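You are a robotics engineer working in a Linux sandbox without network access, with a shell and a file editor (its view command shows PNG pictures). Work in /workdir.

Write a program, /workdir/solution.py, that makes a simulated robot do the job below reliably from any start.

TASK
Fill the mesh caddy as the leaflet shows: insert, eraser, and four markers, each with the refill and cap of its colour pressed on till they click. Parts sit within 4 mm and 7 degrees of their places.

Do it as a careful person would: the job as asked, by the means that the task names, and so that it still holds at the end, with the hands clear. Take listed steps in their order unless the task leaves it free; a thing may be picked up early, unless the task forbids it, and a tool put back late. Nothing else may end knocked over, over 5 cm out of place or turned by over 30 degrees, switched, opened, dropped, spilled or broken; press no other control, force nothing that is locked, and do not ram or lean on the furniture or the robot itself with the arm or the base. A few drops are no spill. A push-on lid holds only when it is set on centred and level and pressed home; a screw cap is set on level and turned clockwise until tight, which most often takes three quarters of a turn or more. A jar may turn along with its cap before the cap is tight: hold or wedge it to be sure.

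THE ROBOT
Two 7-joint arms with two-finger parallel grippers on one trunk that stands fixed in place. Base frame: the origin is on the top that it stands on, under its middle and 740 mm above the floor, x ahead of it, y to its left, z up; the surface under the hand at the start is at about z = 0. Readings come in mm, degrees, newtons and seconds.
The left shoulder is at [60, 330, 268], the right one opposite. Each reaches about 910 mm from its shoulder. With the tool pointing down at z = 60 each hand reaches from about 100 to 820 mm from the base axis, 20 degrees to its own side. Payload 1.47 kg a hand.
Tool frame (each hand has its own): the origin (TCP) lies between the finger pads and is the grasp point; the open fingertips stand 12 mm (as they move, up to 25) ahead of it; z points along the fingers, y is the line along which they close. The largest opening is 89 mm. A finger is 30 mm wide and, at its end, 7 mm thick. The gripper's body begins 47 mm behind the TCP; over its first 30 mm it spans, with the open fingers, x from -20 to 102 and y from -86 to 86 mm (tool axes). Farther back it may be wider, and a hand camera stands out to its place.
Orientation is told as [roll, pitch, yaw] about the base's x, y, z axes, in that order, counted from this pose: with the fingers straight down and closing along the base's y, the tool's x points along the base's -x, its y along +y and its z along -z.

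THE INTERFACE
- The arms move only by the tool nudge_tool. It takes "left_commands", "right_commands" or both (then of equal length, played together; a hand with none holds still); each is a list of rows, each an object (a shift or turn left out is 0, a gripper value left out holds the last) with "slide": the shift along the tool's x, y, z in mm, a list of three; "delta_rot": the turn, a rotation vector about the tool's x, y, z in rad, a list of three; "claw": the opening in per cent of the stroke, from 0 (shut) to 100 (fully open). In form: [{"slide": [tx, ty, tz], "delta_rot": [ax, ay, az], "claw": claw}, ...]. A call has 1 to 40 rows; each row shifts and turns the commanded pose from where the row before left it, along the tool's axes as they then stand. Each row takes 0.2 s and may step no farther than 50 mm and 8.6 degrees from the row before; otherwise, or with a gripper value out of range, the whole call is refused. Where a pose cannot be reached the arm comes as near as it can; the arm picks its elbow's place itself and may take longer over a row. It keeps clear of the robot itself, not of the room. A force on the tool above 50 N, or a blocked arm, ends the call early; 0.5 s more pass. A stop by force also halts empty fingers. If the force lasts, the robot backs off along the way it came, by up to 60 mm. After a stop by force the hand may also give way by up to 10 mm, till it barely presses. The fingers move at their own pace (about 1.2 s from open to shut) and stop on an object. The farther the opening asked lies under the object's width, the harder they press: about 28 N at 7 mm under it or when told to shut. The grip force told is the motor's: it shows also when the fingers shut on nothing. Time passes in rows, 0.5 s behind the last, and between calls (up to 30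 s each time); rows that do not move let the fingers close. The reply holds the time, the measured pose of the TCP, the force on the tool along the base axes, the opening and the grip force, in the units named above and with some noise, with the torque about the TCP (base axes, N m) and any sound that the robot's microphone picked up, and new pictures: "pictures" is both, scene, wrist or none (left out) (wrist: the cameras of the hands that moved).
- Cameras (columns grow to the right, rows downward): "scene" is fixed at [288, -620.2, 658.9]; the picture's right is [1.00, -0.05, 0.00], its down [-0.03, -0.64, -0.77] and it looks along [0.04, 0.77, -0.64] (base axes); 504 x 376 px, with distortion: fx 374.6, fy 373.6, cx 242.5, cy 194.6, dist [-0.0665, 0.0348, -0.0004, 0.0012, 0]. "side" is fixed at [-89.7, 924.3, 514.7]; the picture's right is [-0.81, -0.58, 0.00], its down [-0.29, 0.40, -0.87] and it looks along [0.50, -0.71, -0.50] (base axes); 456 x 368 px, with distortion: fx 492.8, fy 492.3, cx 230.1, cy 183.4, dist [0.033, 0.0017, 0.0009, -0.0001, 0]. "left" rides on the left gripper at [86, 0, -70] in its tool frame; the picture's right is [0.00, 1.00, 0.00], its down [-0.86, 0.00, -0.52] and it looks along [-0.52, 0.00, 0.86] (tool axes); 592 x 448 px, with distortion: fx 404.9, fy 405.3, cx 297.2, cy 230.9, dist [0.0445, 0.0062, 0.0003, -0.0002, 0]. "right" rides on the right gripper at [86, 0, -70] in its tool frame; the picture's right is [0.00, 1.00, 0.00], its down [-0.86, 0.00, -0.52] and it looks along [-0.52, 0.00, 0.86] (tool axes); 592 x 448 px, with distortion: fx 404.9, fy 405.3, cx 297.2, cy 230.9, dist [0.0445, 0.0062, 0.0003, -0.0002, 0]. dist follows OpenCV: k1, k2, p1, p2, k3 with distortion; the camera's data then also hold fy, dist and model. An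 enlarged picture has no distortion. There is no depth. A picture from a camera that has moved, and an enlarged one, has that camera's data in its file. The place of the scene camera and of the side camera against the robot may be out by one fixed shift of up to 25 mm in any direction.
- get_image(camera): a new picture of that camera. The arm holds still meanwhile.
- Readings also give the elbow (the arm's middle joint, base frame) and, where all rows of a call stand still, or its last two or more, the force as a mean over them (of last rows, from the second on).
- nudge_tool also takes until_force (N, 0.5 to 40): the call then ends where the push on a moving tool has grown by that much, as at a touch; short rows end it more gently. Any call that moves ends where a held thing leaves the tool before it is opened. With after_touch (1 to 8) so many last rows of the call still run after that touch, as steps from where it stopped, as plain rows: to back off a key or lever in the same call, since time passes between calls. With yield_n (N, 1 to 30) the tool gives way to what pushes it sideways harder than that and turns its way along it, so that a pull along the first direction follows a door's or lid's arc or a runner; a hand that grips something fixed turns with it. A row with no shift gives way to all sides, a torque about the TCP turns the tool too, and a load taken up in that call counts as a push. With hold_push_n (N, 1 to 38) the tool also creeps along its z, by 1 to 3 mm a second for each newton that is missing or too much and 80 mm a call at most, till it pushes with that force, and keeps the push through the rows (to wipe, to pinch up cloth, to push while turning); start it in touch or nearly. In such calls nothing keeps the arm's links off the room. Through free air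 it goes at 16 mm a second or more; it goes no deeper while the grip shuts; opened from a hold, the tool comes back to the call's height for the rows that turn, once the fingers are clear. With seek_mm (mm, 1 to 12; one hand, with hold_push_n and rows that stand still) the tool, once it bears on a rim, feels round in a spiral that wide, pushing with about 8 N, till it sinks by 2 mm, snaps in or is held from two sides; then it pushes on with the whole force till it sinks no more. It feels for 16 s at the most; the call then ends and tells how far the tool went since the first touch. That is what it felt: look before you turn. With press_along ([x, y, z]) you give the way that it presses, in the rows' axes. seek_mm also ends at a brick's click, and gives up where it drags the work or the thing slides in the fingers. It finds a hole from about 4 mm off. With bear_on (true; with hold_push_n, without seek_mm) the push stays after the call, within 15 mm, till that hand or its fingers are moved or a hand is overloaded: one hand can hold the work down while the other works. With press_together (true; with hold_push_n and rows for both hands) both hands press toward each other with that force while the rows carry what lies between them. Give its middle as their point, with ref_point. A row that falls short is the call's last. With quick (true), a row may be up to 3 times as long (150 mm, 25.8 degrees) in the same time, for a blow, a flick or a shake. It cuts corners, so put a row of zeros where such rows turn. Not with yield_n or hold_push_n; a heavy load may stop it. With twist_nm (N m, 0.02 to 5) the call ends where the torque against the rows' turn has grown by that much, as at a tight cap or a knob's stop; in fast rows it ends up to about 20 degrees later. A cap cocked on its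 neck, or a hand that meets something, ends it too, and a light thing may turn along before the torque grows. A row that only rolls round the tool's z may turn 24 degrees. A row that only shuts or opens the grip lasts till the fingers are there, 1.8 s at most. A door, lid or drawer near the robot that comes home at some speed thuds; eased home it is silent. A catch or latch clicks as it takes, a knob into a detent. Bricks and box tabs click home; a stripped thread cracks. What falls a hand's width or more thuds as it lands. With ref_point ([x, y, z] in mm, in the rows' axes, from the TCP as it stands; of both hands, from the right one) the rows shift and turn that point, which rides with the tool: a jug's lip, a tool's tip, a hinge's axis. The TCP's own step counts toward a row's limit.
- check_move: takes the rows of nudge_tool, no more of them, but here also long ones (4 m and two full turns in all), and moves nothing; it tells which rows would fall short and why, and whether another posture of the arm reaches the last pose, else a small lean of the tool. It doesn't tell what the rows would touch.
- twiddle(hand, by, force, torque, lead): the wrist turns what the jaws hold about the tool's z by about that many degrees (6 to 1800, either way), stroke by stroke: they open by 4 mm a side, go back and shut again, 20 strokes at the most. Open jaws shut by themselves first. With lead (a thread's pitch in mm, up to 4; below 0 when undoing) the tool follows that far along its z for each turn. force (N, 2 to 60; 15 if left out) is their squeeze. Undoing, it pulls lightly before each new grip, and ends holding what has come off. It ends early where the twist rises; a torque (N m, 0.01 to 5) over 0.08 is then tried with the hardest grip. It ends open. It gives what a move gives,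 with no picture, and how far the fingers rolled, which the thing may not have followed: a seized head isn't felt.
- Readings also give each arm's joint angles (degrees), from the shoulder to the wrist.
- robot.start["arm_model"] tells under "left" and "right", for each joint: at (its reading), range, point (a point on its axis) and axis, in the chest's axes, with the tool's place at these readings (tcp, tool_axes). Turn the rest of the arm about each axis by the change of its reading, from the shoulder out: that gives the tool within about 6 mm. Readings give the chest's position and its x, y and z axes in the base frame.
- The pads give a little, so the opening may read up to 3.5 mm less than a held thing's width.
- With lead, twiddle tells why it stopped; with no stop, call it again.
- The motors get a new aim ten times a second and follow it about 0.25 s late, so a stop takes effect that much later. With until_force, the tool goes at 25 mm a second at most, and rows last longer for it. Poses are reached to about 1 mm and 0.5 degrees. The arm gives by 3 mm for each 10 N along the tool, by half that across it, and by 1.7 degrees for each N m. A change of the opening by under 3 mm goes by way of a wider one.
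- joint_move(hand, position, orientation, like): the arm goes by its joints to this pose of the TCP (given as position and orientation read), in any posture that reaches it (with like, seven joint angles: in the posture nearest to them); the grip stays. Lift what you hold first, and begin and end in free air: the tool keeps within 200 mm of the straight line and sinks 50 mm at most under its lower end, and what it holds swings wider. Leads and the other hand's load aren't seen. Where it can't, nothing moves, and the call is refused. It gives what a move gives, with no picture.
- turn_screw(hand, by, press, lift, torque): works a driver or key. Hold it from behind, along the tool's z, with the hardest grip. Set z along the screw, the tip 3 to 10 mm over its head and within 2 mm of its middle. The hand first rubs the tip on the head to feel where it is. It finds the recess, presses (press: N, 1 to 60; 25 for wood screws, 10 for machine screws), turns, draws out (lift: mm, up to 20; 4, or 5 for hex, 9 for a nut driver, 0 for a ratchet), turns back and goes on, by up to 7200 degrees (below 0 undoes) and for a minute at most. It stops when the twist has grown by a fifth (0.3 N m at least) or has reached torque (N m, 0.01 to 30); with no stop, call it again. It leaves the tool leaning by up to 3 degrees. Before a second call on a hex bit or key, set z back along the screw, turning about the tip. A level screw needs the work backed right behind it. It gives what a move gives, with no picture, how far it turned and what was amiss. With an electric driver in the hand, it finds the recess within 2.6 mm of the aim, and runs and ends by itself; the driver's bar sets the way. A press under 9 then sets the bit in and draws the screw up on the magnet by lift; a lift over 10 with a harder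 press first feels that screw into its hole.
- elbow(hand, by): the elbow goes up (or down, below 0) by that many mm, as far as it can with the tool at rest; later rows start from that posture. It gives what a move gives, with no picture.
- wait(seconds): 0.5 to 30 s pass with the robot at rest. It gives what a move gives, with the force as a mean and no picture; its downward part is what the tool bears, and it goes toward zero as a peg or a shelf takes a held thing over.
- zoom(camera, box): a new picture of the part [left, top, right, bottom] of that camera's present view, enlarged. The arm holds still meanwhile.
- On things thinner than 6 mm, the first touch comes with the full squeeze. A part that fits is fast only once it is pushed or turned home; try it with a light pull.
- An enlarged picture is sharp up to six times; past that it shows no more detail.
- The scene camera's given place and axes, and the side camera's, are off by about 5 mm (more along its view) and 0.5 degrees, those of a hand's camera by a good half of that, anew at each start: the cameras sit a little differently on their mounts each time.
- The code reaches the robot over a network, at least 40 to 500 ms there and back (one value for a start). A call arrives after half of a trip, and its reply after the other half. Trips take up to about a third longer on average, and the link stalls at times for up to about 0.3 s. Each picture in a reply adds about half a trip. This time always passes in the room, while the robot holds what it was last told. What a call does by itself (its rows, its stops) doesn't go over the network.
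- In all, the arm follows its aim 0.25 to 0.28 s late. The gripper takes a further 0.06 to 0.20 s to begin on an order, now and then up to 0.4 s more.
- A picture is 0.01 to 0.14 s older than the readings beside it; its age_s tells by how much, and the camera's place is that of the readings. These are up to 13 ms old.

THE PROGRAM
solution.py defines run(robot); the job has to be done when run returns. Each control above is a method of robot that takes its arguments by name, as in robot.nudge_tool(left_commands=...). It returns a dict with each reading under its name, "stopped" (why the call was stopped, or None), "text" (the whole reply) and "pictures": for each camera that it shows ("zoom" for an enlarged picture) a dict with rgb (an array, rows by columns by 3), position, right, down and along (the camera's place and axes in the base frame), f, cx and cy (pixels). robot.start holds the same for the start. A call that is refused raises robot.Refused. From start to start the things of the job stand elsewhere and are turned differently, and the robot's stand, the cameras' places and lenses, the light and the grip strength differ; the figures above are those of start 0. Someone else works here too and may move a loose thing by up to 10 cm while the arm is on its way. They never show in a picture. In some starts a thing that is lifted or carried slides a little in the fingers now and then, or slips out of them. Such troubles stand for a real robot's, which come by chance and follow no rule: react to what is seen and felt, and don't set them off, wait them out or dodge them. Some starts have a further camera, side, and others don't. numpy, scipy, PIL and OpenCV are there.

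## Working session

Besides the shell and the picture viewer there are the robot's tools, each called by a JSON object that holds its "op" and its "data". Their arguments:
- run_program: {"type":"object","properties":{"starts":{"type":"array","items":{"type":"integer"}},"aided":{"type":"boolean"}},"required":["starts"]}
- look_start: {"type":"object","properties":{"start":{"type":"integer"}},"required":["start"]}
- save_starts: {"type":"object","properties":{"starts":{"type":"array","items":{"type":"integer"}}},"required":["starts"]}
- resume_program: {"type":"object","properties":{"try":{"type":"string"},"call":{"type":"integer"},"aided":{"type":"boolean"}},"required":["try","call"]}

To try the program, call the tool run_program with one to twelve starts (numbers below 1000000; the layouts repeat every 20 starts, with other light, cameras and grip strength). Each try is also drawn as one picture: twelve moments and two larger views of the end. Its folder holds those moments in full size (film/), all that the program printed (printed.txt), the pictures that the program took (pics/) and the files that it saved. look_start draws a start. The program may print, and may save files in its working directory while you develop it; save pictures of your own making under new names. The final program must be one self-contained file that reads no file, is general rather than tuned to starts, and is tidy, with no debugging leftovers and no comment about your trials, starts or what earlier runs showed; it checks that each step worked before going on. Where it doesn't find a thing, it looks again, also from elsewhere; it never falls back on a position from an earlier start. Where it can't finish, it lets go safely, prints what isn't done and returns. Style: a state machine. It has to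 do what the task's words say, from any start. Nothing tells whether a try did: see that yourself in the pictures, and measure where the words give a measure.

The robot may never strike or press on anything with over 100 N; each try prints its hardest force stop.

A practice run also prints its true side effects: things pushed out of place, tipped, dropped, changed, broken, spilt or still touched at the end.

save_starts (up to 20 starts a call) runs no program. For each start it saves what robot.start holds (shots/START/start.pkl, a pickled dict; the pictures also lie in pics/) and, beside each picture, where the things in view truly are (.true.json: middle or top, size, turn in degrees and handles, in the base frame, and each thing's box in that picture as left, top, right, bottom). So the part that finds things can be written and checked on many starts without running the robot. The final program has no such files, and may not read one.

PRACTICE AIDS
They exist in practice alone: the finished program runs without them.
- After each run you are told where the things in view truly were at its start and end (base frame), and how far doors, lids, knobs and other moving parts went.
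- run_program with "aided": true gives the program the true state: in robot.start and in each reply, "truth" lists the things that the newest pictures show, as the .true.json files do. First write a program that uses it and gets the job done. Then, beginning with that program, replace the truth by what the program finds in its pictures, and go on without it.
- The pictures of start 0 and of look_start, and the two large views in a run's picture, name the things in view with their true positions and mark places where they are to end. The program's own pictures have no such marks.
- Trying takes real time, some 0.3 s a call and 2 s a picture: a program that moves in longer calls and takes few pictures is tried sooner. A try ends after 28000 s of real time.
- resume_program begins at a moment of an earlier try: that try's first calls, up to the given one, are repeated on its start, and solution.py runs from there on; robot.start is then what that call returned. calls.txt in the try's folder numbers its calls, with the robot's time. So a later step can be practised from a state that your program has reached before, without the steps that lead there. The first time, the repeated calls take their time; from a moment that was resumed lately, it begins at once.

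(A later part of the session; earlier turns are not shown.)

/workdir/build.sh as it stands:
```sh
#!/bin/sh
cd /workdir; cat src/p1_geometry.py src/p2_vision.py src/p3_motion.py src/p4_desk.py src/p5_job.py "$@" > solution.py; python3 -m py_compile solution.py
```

```bash
cd /workdir && ./build.sh && diff <(cat good_026.py) solution.py; export OMP_NUM_THREADS=1; nproc; (timeout 500 python3 mock.py 3 | tail -5) & (timeout 500 python3 mock.py 2 | tail -5) & wait; ./build.sh; cat endcheck.py; cat src/x_drop.py
```

```text
1118c1118,1119
<         return [poses[i] @ turn(Z, yaw) @ here for i in best for yaw in (0, 45, -45, 90, -90, 135, -135, 180)]
---
>         yaws = (0,) if thing.kind in ROUND and thing.upright else (0, 45, -45, 90, -90, 135, -135, 180)
>         return [poses[i] @ turn(Z, yaw) @ here for i in best for yaw in yaws]
1451c1452,1455
<         """A way to lay the part aside where it can then be taken and seated, or None."""
---
>         """A way to lay the part aside where it can then be taken and seated, or None.
> 
>         A lying cap is stood up; if there is no room for that, it is first laid where there is.
>         """
1453c1457,1458
<         for aside in self.desk.free_poses(part):
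---
>         stands = self.desk.free_poses(part.at(frame())) if part.kind == 'cap' and not part.upright else []
>         for aside in stands + self.desk.free_poses(part):
1455c1460
<             onward = self.best_way(step)
---
>             onward = self.best_way(step) or any(self.best_way(step, stand) for stand in stands[:1])
1
   survey  0s
   measure insert 18s
   measure eraser 95s
The caddy is filled.
['3'] 102s 484 calls; not seated: []
   survey  0s
   measure insert 16s
   measure eraser 98s
The caddy is filled.
['2'] 105s 492 calls; not seated: []
"""stdin rows: start cx cy cyaw  ix iy iyaw  ex ey eyaw  + 4 x (x y) of the markers"""
import sys,numpy as np
for l in sys.stdin:
    v=list(map(float,l.split()))
    if not v: continue
    a=np.radians(v[3]); R=np.array([[np.cos(a),np.sin(a)],[-np.sin(a),np.cos(a)]]); f=lambda p,w:np.linalg.norm(R@(np.array(p)-v[1:3])-w)
    print(int(v[0]),f'insert {f(v[4:6],(0,32.4)):.1f} mm {(v[6]-v[3]+90)%180-90:.0f} deg, eraser {f(v[7:9],(0,-29.5)):.1f} mm {(v[9]-v[3]+90)%180-90:.0f} deg, markers',[round(float(f(v[10+2*i:12+2*i],(36*i-54,32.4))),1) for i in range(4)])


# ---- dev drop injection (never in the final file)
_DROPS = {}; _DROP_KINDS = ('barrel', 'refill', 'cap')
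_swing = Hand.swing
def _drop_swing(s, pose, posture):
    if not _DROPS:
        g = _DROPS['rng'] = np.random.default_rng(int(s.desk.robot.start['pictures']['scene']['rgb'].sum()) % 100003)
        for k in _DROP_KINDS: _DROPS[f'{COLOURS[g.integers(4)]} {k}'] = 1
        _DROPS['eraser'] = 1
        if g.random() < 0.5: _DROPS['insert'] = 1
    if s.load and _DROPS.pop(s.load.name, None):
        f = max(_DROPS['rng'].uniform(-0.5, 0.8), 0); mid = s.posture + f * (posture - s.posture)
        if f > 0.05:
            with suppress(s.desk.robot.Refused): _swing(s, s.arm.forward(mid[None])[0][0], mid)
        log(f'    DROP {s.load.name} f={f:.2f} at {_r(s.load.at(s.pose @ s.hold).centre, 0)}')
        s.open_to(s.opening + 8); s.open_to(0)
        raise Trouble('injected drop')
    _swing(s, pose, posture)
Hand.swing = _drop_swing
```

{"op": "run_program", "data": {"starts": [13001,14010,15014,16015,17017,18018,19019,20022,21027,22028,23033,24036]}}

```text
start 13001: the program ran to its end; ended at 1080 s after 705 calls; force stops 0; side effects: none; picture: runs/028_start13001/film.png
truly, at the start (base frame, mm): mesh caddy middle [361.0, -16.0, 22.0], turned 44.0 degrees; pen insert middle [375.0, -240.0, 26.0], turned 77.0 degrees; board eraser middle [171.0, 399.0, 16.0], turned -180.0 degrees; black marker barrel middle [265.0, 211.0, 10.0], turned 101.0 degrees; red marker barrel middle [324.0, 338.0, 10.0], turned 113.0 degrees; blue marker barrel middle [208.0, 139.0, 10.0], turned 89.0 degrees; green marker barrel middle [398.0, 188.0, 10.0], turned 88.0 degrees; black refill middle [259.0, -274.0, 51.0], turned -82.0 degrees; black pen cap middle [193.0, -274.0, 23.0], turned -93.0 degrees; red refill middle [247.0, -191.0, 51.0], turned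 -82.0 degrees; red pen cap middle [77.0, -197.0, 23.0], turned 76.0 degrees; blue refill middle [265.0, -315.0, 51.0], turned -82.0 degrees; blue pen cap middle [171.0, 13.0, 23.0], turned 94.0 degrees; green refill middle [253.0, -232.0, 51.0], turned -82.0 degrees; green pen cap middle [389.0, -444.0, 23.0], turned -116.0 degrees; index card box middle [585.0, -440.0, 45.0], turned -95.0 degrees
truly, at the end (base frame, mm): mesh caddy middle [361.0, -16.0, 22.0], turned 44.0 degrees; pen insert middle [337.0, 6.0, 30.0], turned 45.0 degrees; board eraser middle [381.0, -37.0, 20.0], turned 45.0 degrees; black marker barrel middle [299.0, -32.0, 52.0], turned -149.0 degrees; red marker barrel middle [325.0, -5.0, 52.0], turned -135.0 degrees; blue marker barrel middle [351.0, 20.0, 52.0], turned -120.0 degrees; green marker barrel middle [376.0, 44.0, 52.0], turned -103.0 degrees; black refill middle [299.0, -32.0, 80.0], turned -45.0 degrees; black pen cap middle [299.0, -31.0, 112.0], turned 91.0 degrees; red refill middle [325.0, -5.0, 80.0], turned -64.0 degrees; red pen cap middle [325.0, -5.0, 112.0], turned 61.0 degrees; blue refill middle [351.0, 20.0, 80.0], turned -30.0 degrees; blue pen cap middle [351.0, 20.0, 112.0], turned 79.0 degrees; green refill middle [376.0, 44.0, 80.0], turned -121.0 degrees; green pen cap middle [376.0, 44.0, 112.0], turned -28.0 degrees
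The caddy is filled.

start 14010: the program ran to its end; ended at 1109 s after 709 calls; force stops 0; side effects: none; picture: runs/028_start14010/film.png
truly, at the start (base frame, mm): mesh caddy middle [381.0, -20.0, 22.0], turned 109.0 degrees; pen insert middle [454.0, -236.0, 26.0], turned 91.0 degrees; board eraser middle [443.0, 256.0, 16.0], turned 108.0 degrees; black marker barrel middle [306.0, 213.0, 10.0], turned 73.0 degrees; red marker barrel middle [251.0, 339.0, 10.0], turned 72.0 degrees; blue marker barrel middle [189.0, 20.0, 10.0], turned 100.0 degrees; green marker barrel middle [335.0, 274.0, 10.0], turned 93.0 degrees; black refill middle [366.0, -316.0, 51.0], turned -84.0 degrees; black pen cap middle [210.0, -371.0, 23.0], turned -168.0 degrees; red refill middle [357.0, -232.0, 51.0], turned -84.0 degrees; red pen cap middle [142.0, -72.0, 23.0], turned -95.0 degrees; blue refill middle [371.0, -358.0, 51.0], turned -84.0 degrees; blue pen cap middle [252.0, 159.0, 23.0], turned -6.0 degrees; green refill middle [362.0, -274.0, 51.0], turned -84.0 degrees; green pen cap middle [223.0, -121.0, 23.0], turned -170.0 degrees; leaflet middle [629.0, 10.0, 133.0], turned -96.0 degrees
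truly, at the end (base frame, mm): mesh caddy middle [381.0, -20.0, 22.0], turned 108.0 degrees; pen insert middle [348.0, -30.0, 30.0], turned 109.0 degrees; board eraser middle [409.0, -11.0, 20.0], turned 109.0 degrees; black marker barrel middle [367.0, -81.0, 52.0], turned 62.0 degrees; red marker barrel middle [354.0, -47.0, 52.0], turned -91.0 degrees; blue marker barrel middle [343.0, -11.0, 52.0], turned -103.0 degrees; green marker barrel middle [332.0, 22.0, 52.0], turned -102.0 degrees; black refill middle [367.0, -81.0, 80.0], turned -42.0 degrees; black pen cap middle [367.0, -81.0, 112.0], turned 153.0 degrees; red refill middle [354.0, -47.0, 80.0], turned -56.0 degrees; red pen cap middle [354.0, -47.0, 112.0], turned 176.0 degrees; blue refill middle [343.0, -11.0, 80.0], turned -74.0 degrees; blue pen cap middle [343.0, -11.0, 112.0], turned 7.0 degrees; green refill middle [332.0, 22.0, 80.0], turned -72.0 degrees; green pen cap middle [332.0, 22.0, 112.0], turned -136.0 degrees
The caddy is filled.

start 15014: the program ran to its end; ended at 1250 s after 758 calls; force stops 0; side effects: none; picture: runs/028_start15014/film.png
truly, at the start (base frame, mm): mesh caddy middle [363.0, 37.0, 22.0], turned 106.0 degrees; pen insert middle [371.0, -191.0, 26.0], turned 10.0 degrees; board eraser middle [424.0, 380.0, 16.0], turned -123.0 degrees; black marker barrel middle [400.0, 180.0, 10.0], turned 99.0 degrees; red marker barrel middle [234.0, 405.0, 10.0], turned 87.0 degrees; blue marker barrel middle [270.0, 250.0, 10.0], turned 73.0 degrees; green marker barrel middle [300.0, 321.0, 10.0], turned 107.0 degrees; black refill middle [219.0, -88.0, 51.0], turned -87.0 degrees; black pen cap middle [230.0, -373.0, 23.0], turned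 159.0 degrees; red refill middle [214.0, -5.0, 51.0], turned -87.0 degrees; red pen cap middle [271.0, 174.0, 23.0], turned 4.0 degrees; blue refill middle [221.0, -130.0, 51.0], turned -87.0 degrees; blue pen cap middle [256.0, -305.0, 23.0], turned 42.0 degrees; green refill middle [217.0, -47.0, 51.0], turned -87.0 degrees; green pen cap middle [75.0, -167.0, 23.0], turned -69.0 degrees; leaflet middle [595.0, 122.0, 133.0], turned -89.0 degrees
truly, at the end (base frame, mm): mesh caddy middle [362.0, 36.0, 22.0], turned 106.0 degrees; pen insert middle [331.0, 27.0, 30.0], turned 106.0 degrees; board eraser middle [388.0, 44.0, 20.0], turned -74.0 degrees; black marker barrel middle [347.0, -25.0, 52.0], turned 91.0 degrees; red marker barrel middle [336.0, 11.0, 52.0], turned -87.0 degrees; blue marker barrel middle [327.0, 44.0, 52.0], turned -73.0 degrees; green marker barrel middle [316.0, 78.0, 52.0], turned -102.0 degrees; black refill middle [347.0, -25.0, 80.0], turned -89.0 degrees; black pen cap middle [347.0, -25.0, 112.0], turned 98.0 degrees; red refill middle [336.0, 11.0, 80.0], turned -99.0 degrees; red pen cap middle [336.0, 11.0, 112.0], turned -56.0 degrees; blue refill middle [327.0, 44.0, 80.0], turned -74.0 degrees; blue pen cap middle [327.0, 44.0, 112.0], turned -46.0 degrees; green refill middle [316.0, 78.0, 80.0], turned -72.0 degrees; green pen cap middle [316.0, 78.0, 112.0], turned -21.0 degrees
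Setback: the black cap is not where it was.
The caddy is filled.

start 16015: the program ran to its end; ended at 1214 s after 742 calls; force stops 0; side effects: none; picture: runs/028_start16015/film.png
truly, at the start (base frame, mm): mesh caddy middle [325.0, -1.0, 22.0], turned 147.0 degrees; pen insert middle [407.0, -220.0, 26.0], turned 77.0 degrees; board eraser middle [288.0, 428.0, 16.0], turned 153.0 degrees; black marker barrel middle [461.0, 255.0, 10.0], turned 135.0 degrees; red marker barrel middle [332.0, 336.0, 10.0], turned 72.0 degrees; blue marker barrel middle [346.0, 171.0, 10.0], turned 112.0 degrees; green marker barrel middle [225.0, 167.0, 10.0], turned 94.0 degrees; black refill middle [288.0, -271.0, 51.0], turned -97.0 degrees; black pen cap middle [545.0, -305.0, 23.0], turned -5.0 degrees; red refill middle [298.0, -187.0, 51.0], turned -97.0 degrees; red pen cap middle [99.0, -87.0, 23.0], turned -162.0 degrees; blue refill middle [283.0, -312.0, 51.0], turned -97.0 degrees; blue pen cap middle [477.0, -213.0, 23.0], turned -88.0 degrees; green refill middle [293.0, -229.0, 51.0], turned -97.0 degrees; green pen cap middle [154.0, -237.0, 23.0], turned 32.0 degrees; leaflet middle [628.0, -55.0, 133.0], turned -84.0 degrees
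truly, at the end (base frame, mm): mesh caddy middle [325.0, -1.0, 22.0], turned 147.0 degrees; pen insert middle [307.0, -29.0, 30.0], turned 148.0 degrees; board eraser middle [339.0, 23.0, 20.0], turned 147.0 degrees; black marker barrel middle [353.0, -58.0, 52.0], turned -137.0 degrees; red marker barrel middle [323.0, -38.0, 52.0], turned 10.0 degrees; blue marker barrel middle [291.0, -19.0, 52.0], turned 43.0 degrees; green marker barrel middle [261.0, 0.0, 52.0], turned -18.0 degrees; black refill middle [353.0, -58.0, 80.0], turned -33.0 degrees; black pen cap middle [353.0, -58.0, 112.0], turned -21.0 degrees; red refill middle [323.0, -38.0, 80.0], turned -43.0 degrees; red pen cap middle [323.0, -38.0, 112.0], turned -165.0 degrees; blue refill middle [291.0, -19.0, 80.0], turned 34.0 degrees; blue pen cap middle [291.0, -19.0, 112.0], turned -63.0 degrees; green refill middle [261.0, 0.0, 80.0], turned 13.0 degrees; green pen cap middle [261.0, 0.0, 112.0], turned 120.0 degrees
Setback: the insert is not where it was.
The caddy is filled.

start 17017: the program ran to its end; ended at 1336 s after 751 calls; force stops 0; side effects: none; picture: runs/028_start17017/film.png
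truly, at the start (base frame, mm): mesh caddy middle [378.0, 35.0, 22.0], turned -86.0 degrees; pen insert middle [233.0, -284.0, 26.0], turned -37.0 degrees; board eraser middle [203.0, 166.0, 16.0], turned -111.0 degrees; black marker barrel middle [437.0, 222.0, 10.0], turned 133.0 degrees; red marker barrel middle [311.0, 366.0, 10.0], turned 62.0 degrees; blue marker barrel middle [312.0, 157.0, 10.0], turned 90.0 degrees; green marker barrel middle [314.0, 231.0, 10.0], turned 83.0 degrees; black refill middle [378.0, -278.0, 51.0], turned -71.0 degrees; black pen cap middle [478.0, -69.0, 23.0], turned 62.0 degrees; red refill middle [351.0, -198.0, 51.0], turned -71.0 degrees; red pen cap middle [202.0, -179.0, 23.0], turned -40.0 degrees; blue refill middle [392.0, -318.0, 51.0], turned -71.0 degrees; blue pen cap middle [261.0, -26.0, 23.0], turned -12.0 degrees; green refill middle [365.0, -238.0, 51.0], turned -71.0 degrees; green pen cap middle [372.0, -93.0, 23.0], turned -24.0 degrees; refill rack middle [372.0, -258.0, 18.0], turned -71.0 degrees
truly, at the end (base frame, mm): mesh caddy middle [378.0, 36.0, 22.0], turned -85.0 degrees; pen insert middle [409.0, 37.0, 30.0], turned 95.0 degrees; board eraser middle [347.0, 34.0, 20.0], turned -86.0 degrees; black marker barrel middle [404.0, 92.0, 52.0], turned -98.0 degrees; red marker barrel middle [409.0, 54.0, 52.0], turned -100.0 degrees; blue marker barrel middle [412.0, 20.0, 52.0], turned -100.0 degrees; green marker barrel middle [414.0, -18.0, 52.0], turned 64.0 degrees; black refill middle [404.0, 92.0, 80.0], turned -84.0 degrees; black pen cap middle [404.0, 92.0, 112.0], turned 69.0 degrees; red refill middle [409.0, 54.0, 80.0], turned -81.0 degrees; red pen cap middle [409.0, 54.0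, 112.0], turned 174.0 degrees; blue refill middle [412.0, 20.0, 80.0], turned -26.0 degrees; blue pen cap middle [412.0, 20.0, 112.0], turned -159.0 degrees; green refill middle [414.0, -18.0, 80.0], turned -40.0 degrees; green pen cap middle [414.0, -18.0, 112.0], turned -67.0 degrees
Setback: the views of the right camera do not agree.
The caddy is filled.

start 18018: the program ran to its end; ended at 1282 s after 726 calls; force stops 0; side effects: none; picture: runs/028_start18018/film.png
truly, at the start (base frame, mm): mesh caddy middle [390.0, 5.0, 22.0], turned -92.0 degrees; pen insert middle [464.0, -257.0, 26.0], turned -97.0 degrees; board eraser middle [449.0, 336.0, 16.0], turned -93.0 degrees; black marker barrel middle [305.0, 218.0, 10.0], turned 104.0 degrees; red marker barrel middle [292.0, 333.0, 10.0], turned 103.0 degrees; blue marker barrel middle [425.0, 165.0, 10.0], turned 66.0 degrees; green marker barrel middle [260.0, 278.0, 10.0], turned 89.0 degrees; black refill middle [328.0, -235.0, 51.0], turned -74.0 degrees; black pen cap middle [213.0, -370.0, 23.0], turned -52.0 degrees; red refill middle [304.0, -154.0, 51.0], turned -74.0 degrees; red pen cap middle [267.0, 20.0, 23.0], turned 73.0 degrees; blue refill middle [340.0, -275.0, 51.0], turned -74.0 degrees; blue pen cap middle [217.0, 29.0, 23.0], turned 170.0 degrees; green refill middle [316.0, -195.0, 51.0], turned -74.0 degrees; green pen cap middle [418.0, -122.0, 23.0], turned 174.0 degrees; leaflet middle [636.0, -47.0, 133.0], turned -89.0 degrees
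truly, at the end (base frame, mm): mesh caddy middle [390.0, 5.0, 22.0], turned -92.0 degrees; pen insert middle [421.0, 3.0, 30.0], turned -92.0 degrees; board eraser middle [363.0, 6.0, 20.0], turned 88.0 degrees; black marker barrel middle [424.0, 57.0, 52.0], turned -107.0 degrees; red marker barrel middle [423.0, 22.0, 52.0], turned -106.0 degrees; blue marker barrel middle [421.0, -14.0, 52.0], turned -45.0 degrees; green marker barrel middle [420.0, -50.0, 52.0], turned 29.0 degrees; black refill middle [424.0, 57.0, 80.0], turned -92.0 degrees; black pen cap middle [424.0, 57.0, 112.0], turned 66.0 degrees; red refill middle [423.0, 22.0, 80.0], turned -88.0 degrees; red pen cap middle [423.0, 22.0, 112.0], turned 121.0 degrees; blue refill middle [421.0, -14.0, 80.0], turned -45.0 degrees; blue pen cap middle [421.0, -14.0, 112.0], turned -173.0 degrees; green refill middle [420.0, -50.0, 80.0], turned -62.0 degrees; green pen cap middle [420.0, -50.0, 112.0], turned 128.0 degrees
Setback: the red cap is not where it was.
The caddy is filled.

start 19019: the program ran to its end; ended at 1121 s after 741 calls; force stops 0; side effects: none; picture: runs/028_start19019/film.png
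truly, at the start (base frame, mm): mesh caddy middle [340.0, 25.0, 22.0], turned 33.0 degrees; pen insert middle [470.0, -328.0, 26.0], turned -57.0 degrees; board eraser middle [479.0, 426.0, 16.0], turned -107.0 degrees; black marker barrel middle [368.0, 252.0, 10.0], turned 97.0 degrees; red marker barrel middle [337.0, 418.0, 10.0], turned 78.0 degrees; blue marker barrel middle [268.0, 185.0, 10.0], turned 93.0 degrees; green marker barrel middle [284.0, 324.0, 10.0], turned 85.0 degrees; black refill middle [342.0, -261.0, 51.0], turned -99.0 degrees; black pen cap middle [178.0, -31.0, 23.0], turned 134.0 degrees; red refill middle [356.0, -178.0, 51.0], turned -99.0 degrees; red pen cap middle [79.0, -188.0, 23.0], turned 135.0 degrees; blue refill middle [336.0, -302.0, 51.0], turned -99.0 degrees; blue pen cap middle [267.0, -261.0, 23.0], turned 73.0 degrees; green refill middle [349.0, -219.0, 51.0], turned -99.0 degrees; green pen cap middle [259.0, -132.0, 23.0], turned 170.0 degrees; refill rack middle [346.0, -240.0, 18.0], turned -99.0 degrees
truly, at the end (base frame, mm): mesh caddy middle [340.0, 25.0, 22.0], turned 33.0 degrees; pen insert middle [322.0, 51.0, 30.0], turned 33.0 degrees; board eraser middle [356.0, 1.0, 20.0], turned -147.0 degrees; black marker barrel middle [277.0, 22.0, 52.0], turned 125.0 degrees; red marker barrel middle [307.0, 42.0, 52.0], turned 76.0 degrees; blue marker barrel middle [337.0, 62.0, 52.0], turned 64.0 degrees; green marker barrel middle [368.0, 81.0, 52.0], turned 154.0 degrees; black refill middle [277.0, 22.0, 80.0], turned -56.0 degrees; black pen cap middle [277.0, 22.0, 112.0], turned 107.0 degrees; red refill middle [307.0, 42.0, 80.0], turned -69.0 degrees; red pen cap middle [307.0, 42.0, 112.0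], turned 125.0 degrees; blue refill middle [337.0, 62.0, 80.0], turned 34.0 degrees; blue pen cap middle [337.0, 62.0, 112.0], turned 92.0 degrees; green refill middle [368.0, 81.0, 80.0], turned -145.0 degrees; green pen cap middle [368.0, 81.0, 112.0], turned 164.0 degrees
Setback: the insert is not where it was.
The caddy is filled.

start 20022: the program ran to its end; ended at 1210 s after 730 calls; force stops 0; side effects: none; picture: runs/028_start20022/film.png
truly, at the start (base frame, mm): mesh caddy middle [327.0, -63.0, 22.0], turned 105.0 degrees; pen insert middle [429.0, -271.0, 26.0], turned -86.0 degrees; board eraser middle [452.0, 212.0, 16.0], turned 138.0 degrees; black marker barrel middle [285.0, 154.0, 10.0], turned 89.0 degrees; red marker barrel middle [336.0, 327.0, 10.0], turned 112.0 degrees; blue marker barrel middle [280.0, 94.0, 10.0], turned 110.0 degrees; green marker barrel middle [297.0, 244.0, 10.0], turned 102.0 degrees; black refill middle [341.0, -279.0, 51.0], turned -84.0 degrees; black pen cap middle [172.0, -325.0, 11.0], turned 74.0 degrees; red refill middle [332.0, -195.0, 51.0], turned -84.0 degrees; red pen cap middle [426.0, -455.0, 23.0], turned -133.0 degrees; blue refill middle [345.0, -320.0, 51.0], turned -84.0 degrees; blue pen cap middle [201.0, -261.0, 23.0], turned 118.0 degrees; green refill middle [337.0, -237.0, 51.0], turned -84.0 degrees; green pen cap middle [135.0, -88.0, 23.0], turned -128.0 degrees; refill rack middle [339.0, -258.0, 18.0], turned -84.0 degrees
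truly, at the end (base frame, mm): mesh caddy middle [327.0, -63.0, 22.0], turned 105.0 degrees; pen insert middle [295.0, -71.0, 30.0], turned -74.0 degrees; board eraser middle [354.0, -54.0, 20.0], turned 104.0 degrees; black marker barrel middle [309.0, -124.0, 52.0], turned -133.0 degrees; red marker barrel middle [300.0, -88.0, 52.0], turned -108.0 degrees; blue marker barrel middle [290.0, -54.0, 52.0], turned -104.0 degrees; green marker barrel middle [281.0, -19.0, 52.0], turned -106.0 degrees; black refill middle [309.0, -124.0, 80.0], turned -43.0 degrees; black pen cap middle [309.0, -124.0, 112.0], turned 150.0 degrees; red refill middle [300.0, -88.0, 80.0], turned -60.0 degrees; red pen cap middle [300.0, -88.0, 112.0], turned -131.0 degrees; blue refill middle [290.0, -54.0, 80.0], turned -74.0 degrees; blue pen cap middle [290.0, -54.0, 112.0], turned 20.0 degrees; green refill middle [281.0, -19.0, 80.0], turned -76.0 degrees; green pen cap middle [281.0, -19.0, 112.0], turned -176.0 degrees
Setback: the right arm finds no way to the work.
The caddy is filled.

start 21027: the program ran to its end; ended at 1245 s after 712 calls; force stops 0; side effects: none; picture: runs/028_start21027/film.png
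truly, at the start (base frame, mm): mesh caddy middle [278.0, 17.0, 22.0], turned 61.0 degrees; pen insert middle [296.0, -175.0, 26.0], turned 167.0 degrees; board eraser middle [576.0, 242.0, 16.0], turned -101.0 degrees; black marker barrel middle [218.0, 220.0, 10.0], turned 97.0 degrees; red marker barrel middle [318.0, 345.0, 10.0], turned 108.0 degrees; blue marker barrel middle [367.0, 193.0, 10.0], turned 90.0 degrees; green marker barrel middle [417.0, 286.0, 10.0], turned 92.0 degrees; black refill middle [424.0, -254.0, 51.0], turned -98.0 degrees; black pen cap middle [466.0, -77.0, 23.0], turned 25.0 degrees; red refill middle [435.0, -171.0, 51.0], turned -98.0 degrees; red pen cap middle [404.0, 12.0, 23.0], turned 148.0 degrees; blue refill middle [418.0, -296.0, 51.0], turned -98.0 degrees; blue pen cap middle [128.0, -241.0, 23.0], turned -94.0 degrees; green refill middle [430.0, -213.0, 51.0], turned -98.0 degrees; green pen cap middle [263.0, -312.0, 23.0], turned -155.0 degrees; refill rack middle [427.0, -233.0, 18.0], turned -98.0 degrees
truly, at the end (base frame, mm): mesh caddy middle [278.0, 17.0, 22.0], turned 61.0 degrees; pen insert middle [250.0, 32.0, 30.0], turned -119.0 degrees; board eraser middle [302.0, 3.0, 20.0], turned -119.0 degrees; black marker barrel middle [225.0, -14.0, 52.0], turned 136.0 degrees; red marker barrel middle [241.0, 18.0, 52.0], turned -130.0 degrees; blue marker barrel middle [259.0, 48.0, 52.0], turned -134.0 degrees; green marker barrel middle [277.0, 79.0, 52.0], turned -135.0 degrees; black refill middle [225.0, -14.0, 80.0], turned -44.0 degrees; black pen cap middle [225.0, -14.0, 112.0], turned 41.0 degrees; red refill middle [241.0, 18.0, 80.0], turned -48.0 degrees; red pen cap middle [241.0,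 18.0, 112.0], turned 161.0 degrees; blue refill middle [259.0, 48.0, 80.0], turned -118.0 degrees; blue pen cap middle [259.0, 48.0, 112.0], turned -78.0 degrees; green refill middle [277.0, 79.0, 80.0], turned 61.0 degrees; green pen cap middle [277.0, 79.0, 112.0], turned -94.0 degrees
The caddy is filled.

start 22028: the program ran to its end; ended at 1039 s after 688 calls; force stops 0; side effects: none; picture: runs/028_start22028/film.png
truly, at the start (base frame, mm): mesh caddy middle [399.0, -167.0, 22.0], turned 170.0 degrees; pen insert middle [226.0, -508.0, 26.0], turned 130.0 degrees; board eraser middle [479.0, 223.0, 16.0], turned -152.0 degrees; black marker barrel middle [392.0, 114.0, 10.0], turned 81.0 degrees; red marker barrel middle [297.0, 225.0, 10.0], turned 85.0 degrees; blue marker barrel middle [214.0, -25.0, 10.0], turned 115.0 degrees; green marker barrel middle [238.0, 144.0, 10.0], turned 107.0 degrees; black refill middle [407.0, -413.0, 51.0], turned -85.0 degrees; black pen cap middle [367.0, -20.0, 23.0], turned 155.0 degrees; red refill middle [399.0, -329.0, 51.0], turned -85.0 degrees; red pen cap middle [322.0, -410.0, 23.0], turned 78.0 degrees; blue refill middle [411.0, -455.0, 51.0], turned -85.0 degrees; blue pen cap middle [438.0, 51.0, 23.0], turned 91.0 degrees; green refill middle [403.0, -371.0, 51.0], turned -85.0 degrees; green pen cap middle [479.0, -320.0, 23.0], turned -37.0 degrees; refill rack middle [405.0, -392.0, 18.0], turned -85.0 degrees
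truly, at the end (base frame, mm): mesh caddy middle [398.0, -167.0, 22.0], turned 170.0 degrees; pen insert middle [393.0, -199.0, 30.0], turned 170.0 degrees; board eraser middle [404.0, -140.0, 20.0], turned 170.0 degrees; black marker barrel middle [446.0, -208.0, 52.0], turned -85.0 degrees; red marker barrel middle [411.0, -202.0, 52.0], turned 3.0 degrees; blue marker barrel middle [377.0, -196.0, 52.0], turned -8.0 degrees; green marker barrel middle [340.0, -191.0, 52.0], turned -7.0 degrees; black refill middle [446.0, -208.0, 80.0], turned -10.0 degrees; black pen cap middle [446.0, -208.0, 112.0], turned 146.0 degrees; red refill middle [411.0, -202.0, 80.0], turned -23.0 degrees; red pen cap middle [411.0, -202.0, 112.0], turned 86.0 degrees; blue refill middle [377.0, -196.0, 80.0], turned -39.0 degrees; blue pen cap middle [377.0, -196.0, 112.0], turned 52.0 degrees; green refill middle [340.0, -191.0, 80.0], turned -57.0 degrees; green pen cap middle [340.0, -191.0, 112.0], turned 101.0 degrees
The caddy is filled.

start 23033: the program ran to its end; ended at 1187 s after 755 calls; force stops 0; side effects: none; picture: runs/028_start23033/film.png
truly, at the start (base frame, mm): mesh caddy middle [248.0, -62.0, 22.0], turned 144.0 degrees; pen insert middle [383.0, -311.0, 26.0], turned 104.0 degrees; board eraser middle [413.0, 256.0, 16.0], turned 135.0 degrees; black marker barrel middle [174.0, 153.0, 10.0], turned 87.0 degrees; red marker barrel middle [394.0, 138.0, 10.0], turned 58.0 degrees; blue marker barrel middle [273.0, 63.0, 10.0], turned 90.0 degrees; green marker barrel middle [178.0, 233.0, 10.0], turned 106.0 degrees; black refill middle [210.0, -333.0, 51.0], turned -75.0 degrees; black pen cap middle [342.0, -473.0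, 23.0], turned 67.0 degrees; red refill middle [189.0, -251.0, 51.0], turned -75.0 degrees; red pen cap middle [85.0, 17.0, 23.0], turned -155.0 degrees; blue refill middle [221.0, -373.0, 51.0], turned -75.0 degrees; blue pen cap middle [437.0, -111.0, 23.0], turned -59.0 degrees; green refill middle [199.0, -292.0, 51.0], turned -75.0 degrees; green pen cap middle [430.0, -188.0, 23.0], turned -21.0 degrees; leaflet middle [586.0, -78.0, 133.0], turned -95.0 degrees
truly, at the end (base frame, mm): mesh caddy middle [248.0, -62.0, 22.0], turned 144.0 degrees; pen insert middle [228.0, -89.0, 30.0], turned 145.0 degrees; board eraser middle [265.0, -39.0, 20.0], turned 144.0 degrees; black marker barrel middle [274.0, -120.0, 52.0], turned -141.0 degrees; red marker barrel middle [243.0, -98.0, 52.0], turned -50.0 degrees; blue marker barrel middle [215.0, -78.0, 52.0], turned -51.0 degrees; green marker barrel middle [185.0, -57.0, 52.0], turned -101.0 degrees; black refill middle [274.0, -120.0, 80.0], turned -82.0 degrees; black pen cap middle [274.0, -120.0, 112.0], turned 16.0 degrees; red refill middle [243.0, -98.0, 80.0], turned -141.0 degrees; red pen cap middle [243.0, -98.0, 112.0], turned 154.0 degrees; blue refill middle [215.0, -78.0, 80.0], turned -96.0 degrees; blue pen cap middle [215.0, -78.0, 112.0], turned -32.0 degrees; green refill middle [185.0, -57.0, 80.0], turned -21.0 degrees; green pen cap middle [185.0, -57.0, 112.0], turned 31.0 degrees
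Setback: the insert is not where it was.
The caddy is filled.

start 24036: the program ran to its end; ended at 1229 s after 752 calls; force stops 0; side effects: none; picture: runs/028_start24036/film.png
truly, at the start (base frame, mm): mesh caddy middle [151.0, -139.0, 22.0], turned -147.0 degrees; pen insert middle [387.0, -363.0, 26.0], turned -73.0 degrees; board eraser middle [383.0, -189.0, 16.0], turned 142.0 degrees; black marker barrel middle [308.0, 60.0, 10.0], turned 106.0 degrees; red marker barrel middle [330.0, 194.0, 10.0], turned 84.0 degrees; blue marker barrel middle [348.0, -27.0, 10.0], turned 84.0 degrees; green marker barrel middle [165.0, 15.0, 10.0], turned 94.0 degrees; black refill middle [255.0, -386.0, 51.0], turned -75.0 degrees; black pen cap middle [65.0, -442.0, 23.0], turned -73.0 degrees; red refill middle [233.0, -304.0, 51.0], turned -75.0 degrees; red pen cap middle [330.0, -98.0, 23.0], turned 139.0 degrees; blue refill middle [266.0, -426.0, 51.0], turned -75.0 degrees; blue pen cap middle [174.0, -362.0, 23.0], turned 27.0 degrees; green refill middle [244.0, -345.0, 51.0], turned -75.0 degrees; green pen cap middle [446.0, -543.0, 23.0], turned -62.0 degrees; leaflet middle [584.0, -187.0, 133.0], turned -93.0 degrees
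truly, at the end (base frame, mm): mesh caddy middle [151.0, -139.0, 22.0], turned -147.0 degrees; pen insert middle [168.0, -168.0, 30.0], turned 33.0 degrees; board eraser middle [137.0, -114.0, 20.0], turned 33.0 degrees; black marker barrel middle [214.0, -138.0, 52.0], turned -119.0 degrees; red marker barrel middle [184.0, -157.0, 52.0], turned -102.0 degrees; blue marker barrel middle [153.0, -176.0, 52.0], turned -131.0 degrees; green marker barrel middle [123.0, -196.0, 52.0], turned -177.0 degrees; black refill middle [214.0, -138.0, 80.0], turned 18.0 degrees; black pen cap middle [214.0, -138.0, 112.0], turned 50.0 degrees; red refill middle [184.0, -157.0, 80.0], turned -72.0 degrees; red pen cap middle [184.0, -157.0, 112.0], turned 124.0 degrees; blue refill middle [153.0, -176.0, 80.0], turned -11.0 degrees; blue pen cap middle [153.0, -176.0, 112.0], turned 76.0 degrees; green refill middle [123.0, -196.0, 80.0], turned -27.0 degrees; green pen cap middle [123.0, -196.0, 112.0], turned 77.0 degrees
Setback: the insert is not where it was.
The caddy is filled.
```

```bash
cd /workdir && cp solution.py good_028.py && python3 endcheck.py <<'E'
13001 361 -16 44 337 6 45 381 -37 45 299 -32 325 -5 351 20 376 44
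14010 381 -20 108 348 -30 109 409 -11 109 367 -81 354 -47 343 -11 332 22
15014 362 36 106 331 27 106 388 44 -74 347 -25 336 11 327 44 316 78
16015 325 -1 147 307 -29 148 339 23 147 353 -58 323 -38 291 -19 261 0
17017 378 36 -85 409 37 95 347 34 -86 404 92 409 54 412 20 414 -18
18018 390 5 -92 421 3 -92 363 6 88 424 57 423 22 421 -14 420 -50
19019 340 25 33 322 51 33 356 1 -147 277 22 307 42 337 62 368 81
20022 327 -63 105 295 -71 -74 354 -54 104 309 -124 300 -88 290 -54 281 -19
21027 278 17 61 250 32 -119 302 3 -119 225 -14 241 18 259 48 277 79
22028 398 -167 170 393 -199 170 404 -140 170 446 -208 411 -202 377 -196 340 -191
23033 248 -62 144 228 -89 145 265 -39 144 274 -120 243 -98 215 -78 185 -57
24036 151 -139 -147 168 -168 33 137 -114 33 214 -138 184 -157 153 -176 123 -196
E
ls runs/028_start17017; cat runs/028_start17017/printed.txt
```

```text
13001 insert 2.0 mm 1 deg, eraser 0.5 mm 1 deg, markers [1.9, 0.6, 0.5, 1.6]
14010 insert 2.2 mm 1 deg, eraser 0.1 mm 1 deg, markers [0.4, 1.8, 2.5, 1.6]
15014 insert 0.2 mm 0 deg, eraser 2.4 mm 0 deg, markers [1.3, 1.2, 1.2, 1.0]
16015 insert 0.9 mm 1 deg, eraser 2.2 mm 0 deg, markers [0.5, 0.6, 1.4, 1.6]
17017 insert 2.2 mm 0 deg, eraser 1.7 mm -1 deg, markers [1.7, 2.8, 0.9, 3.2]
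18018 insert 1.6 mm 0 deg, eraser 2.5 mm 0 deg, markers [0.9, 0.1, 0.8, 0.5]
19019 insert 1.2 mm 0 deg, eraser 0.7 mm 0 deg, markers [0.8, 0.5, 0.5, 0.7]
20022 insert 0.8 mm 1 deg, eraser 2.0 mm -1 deg, markers [0.8, 0.9, 1.0, 0.8]
21027 insert 0.8 mm 0 deg, eraser 1.8 mm 0 deg, markers [1.6, 1.0, 0.8, 1.5]
22028 insert 0.6 mm 0 deg, eraser 2.2 mm 0 deg, markers [0.5, 0.9, 2.4, 1.7]
23033 insert 1.2 mm 1 deg, eraser 0.9 mm 0 deg, markers [1.4, 0.9, 0.7, 0.6]
24036 insert 1.9 mm 0 deg, eraser 2.1 mm 0 deg, markers [1.2, 0.7, 0.6, 0.5]
calls.txt
film
film.png
pics
printed.txt
solution.py
Setback: the views of the right camera do not agree.
The caddy is filled.
```

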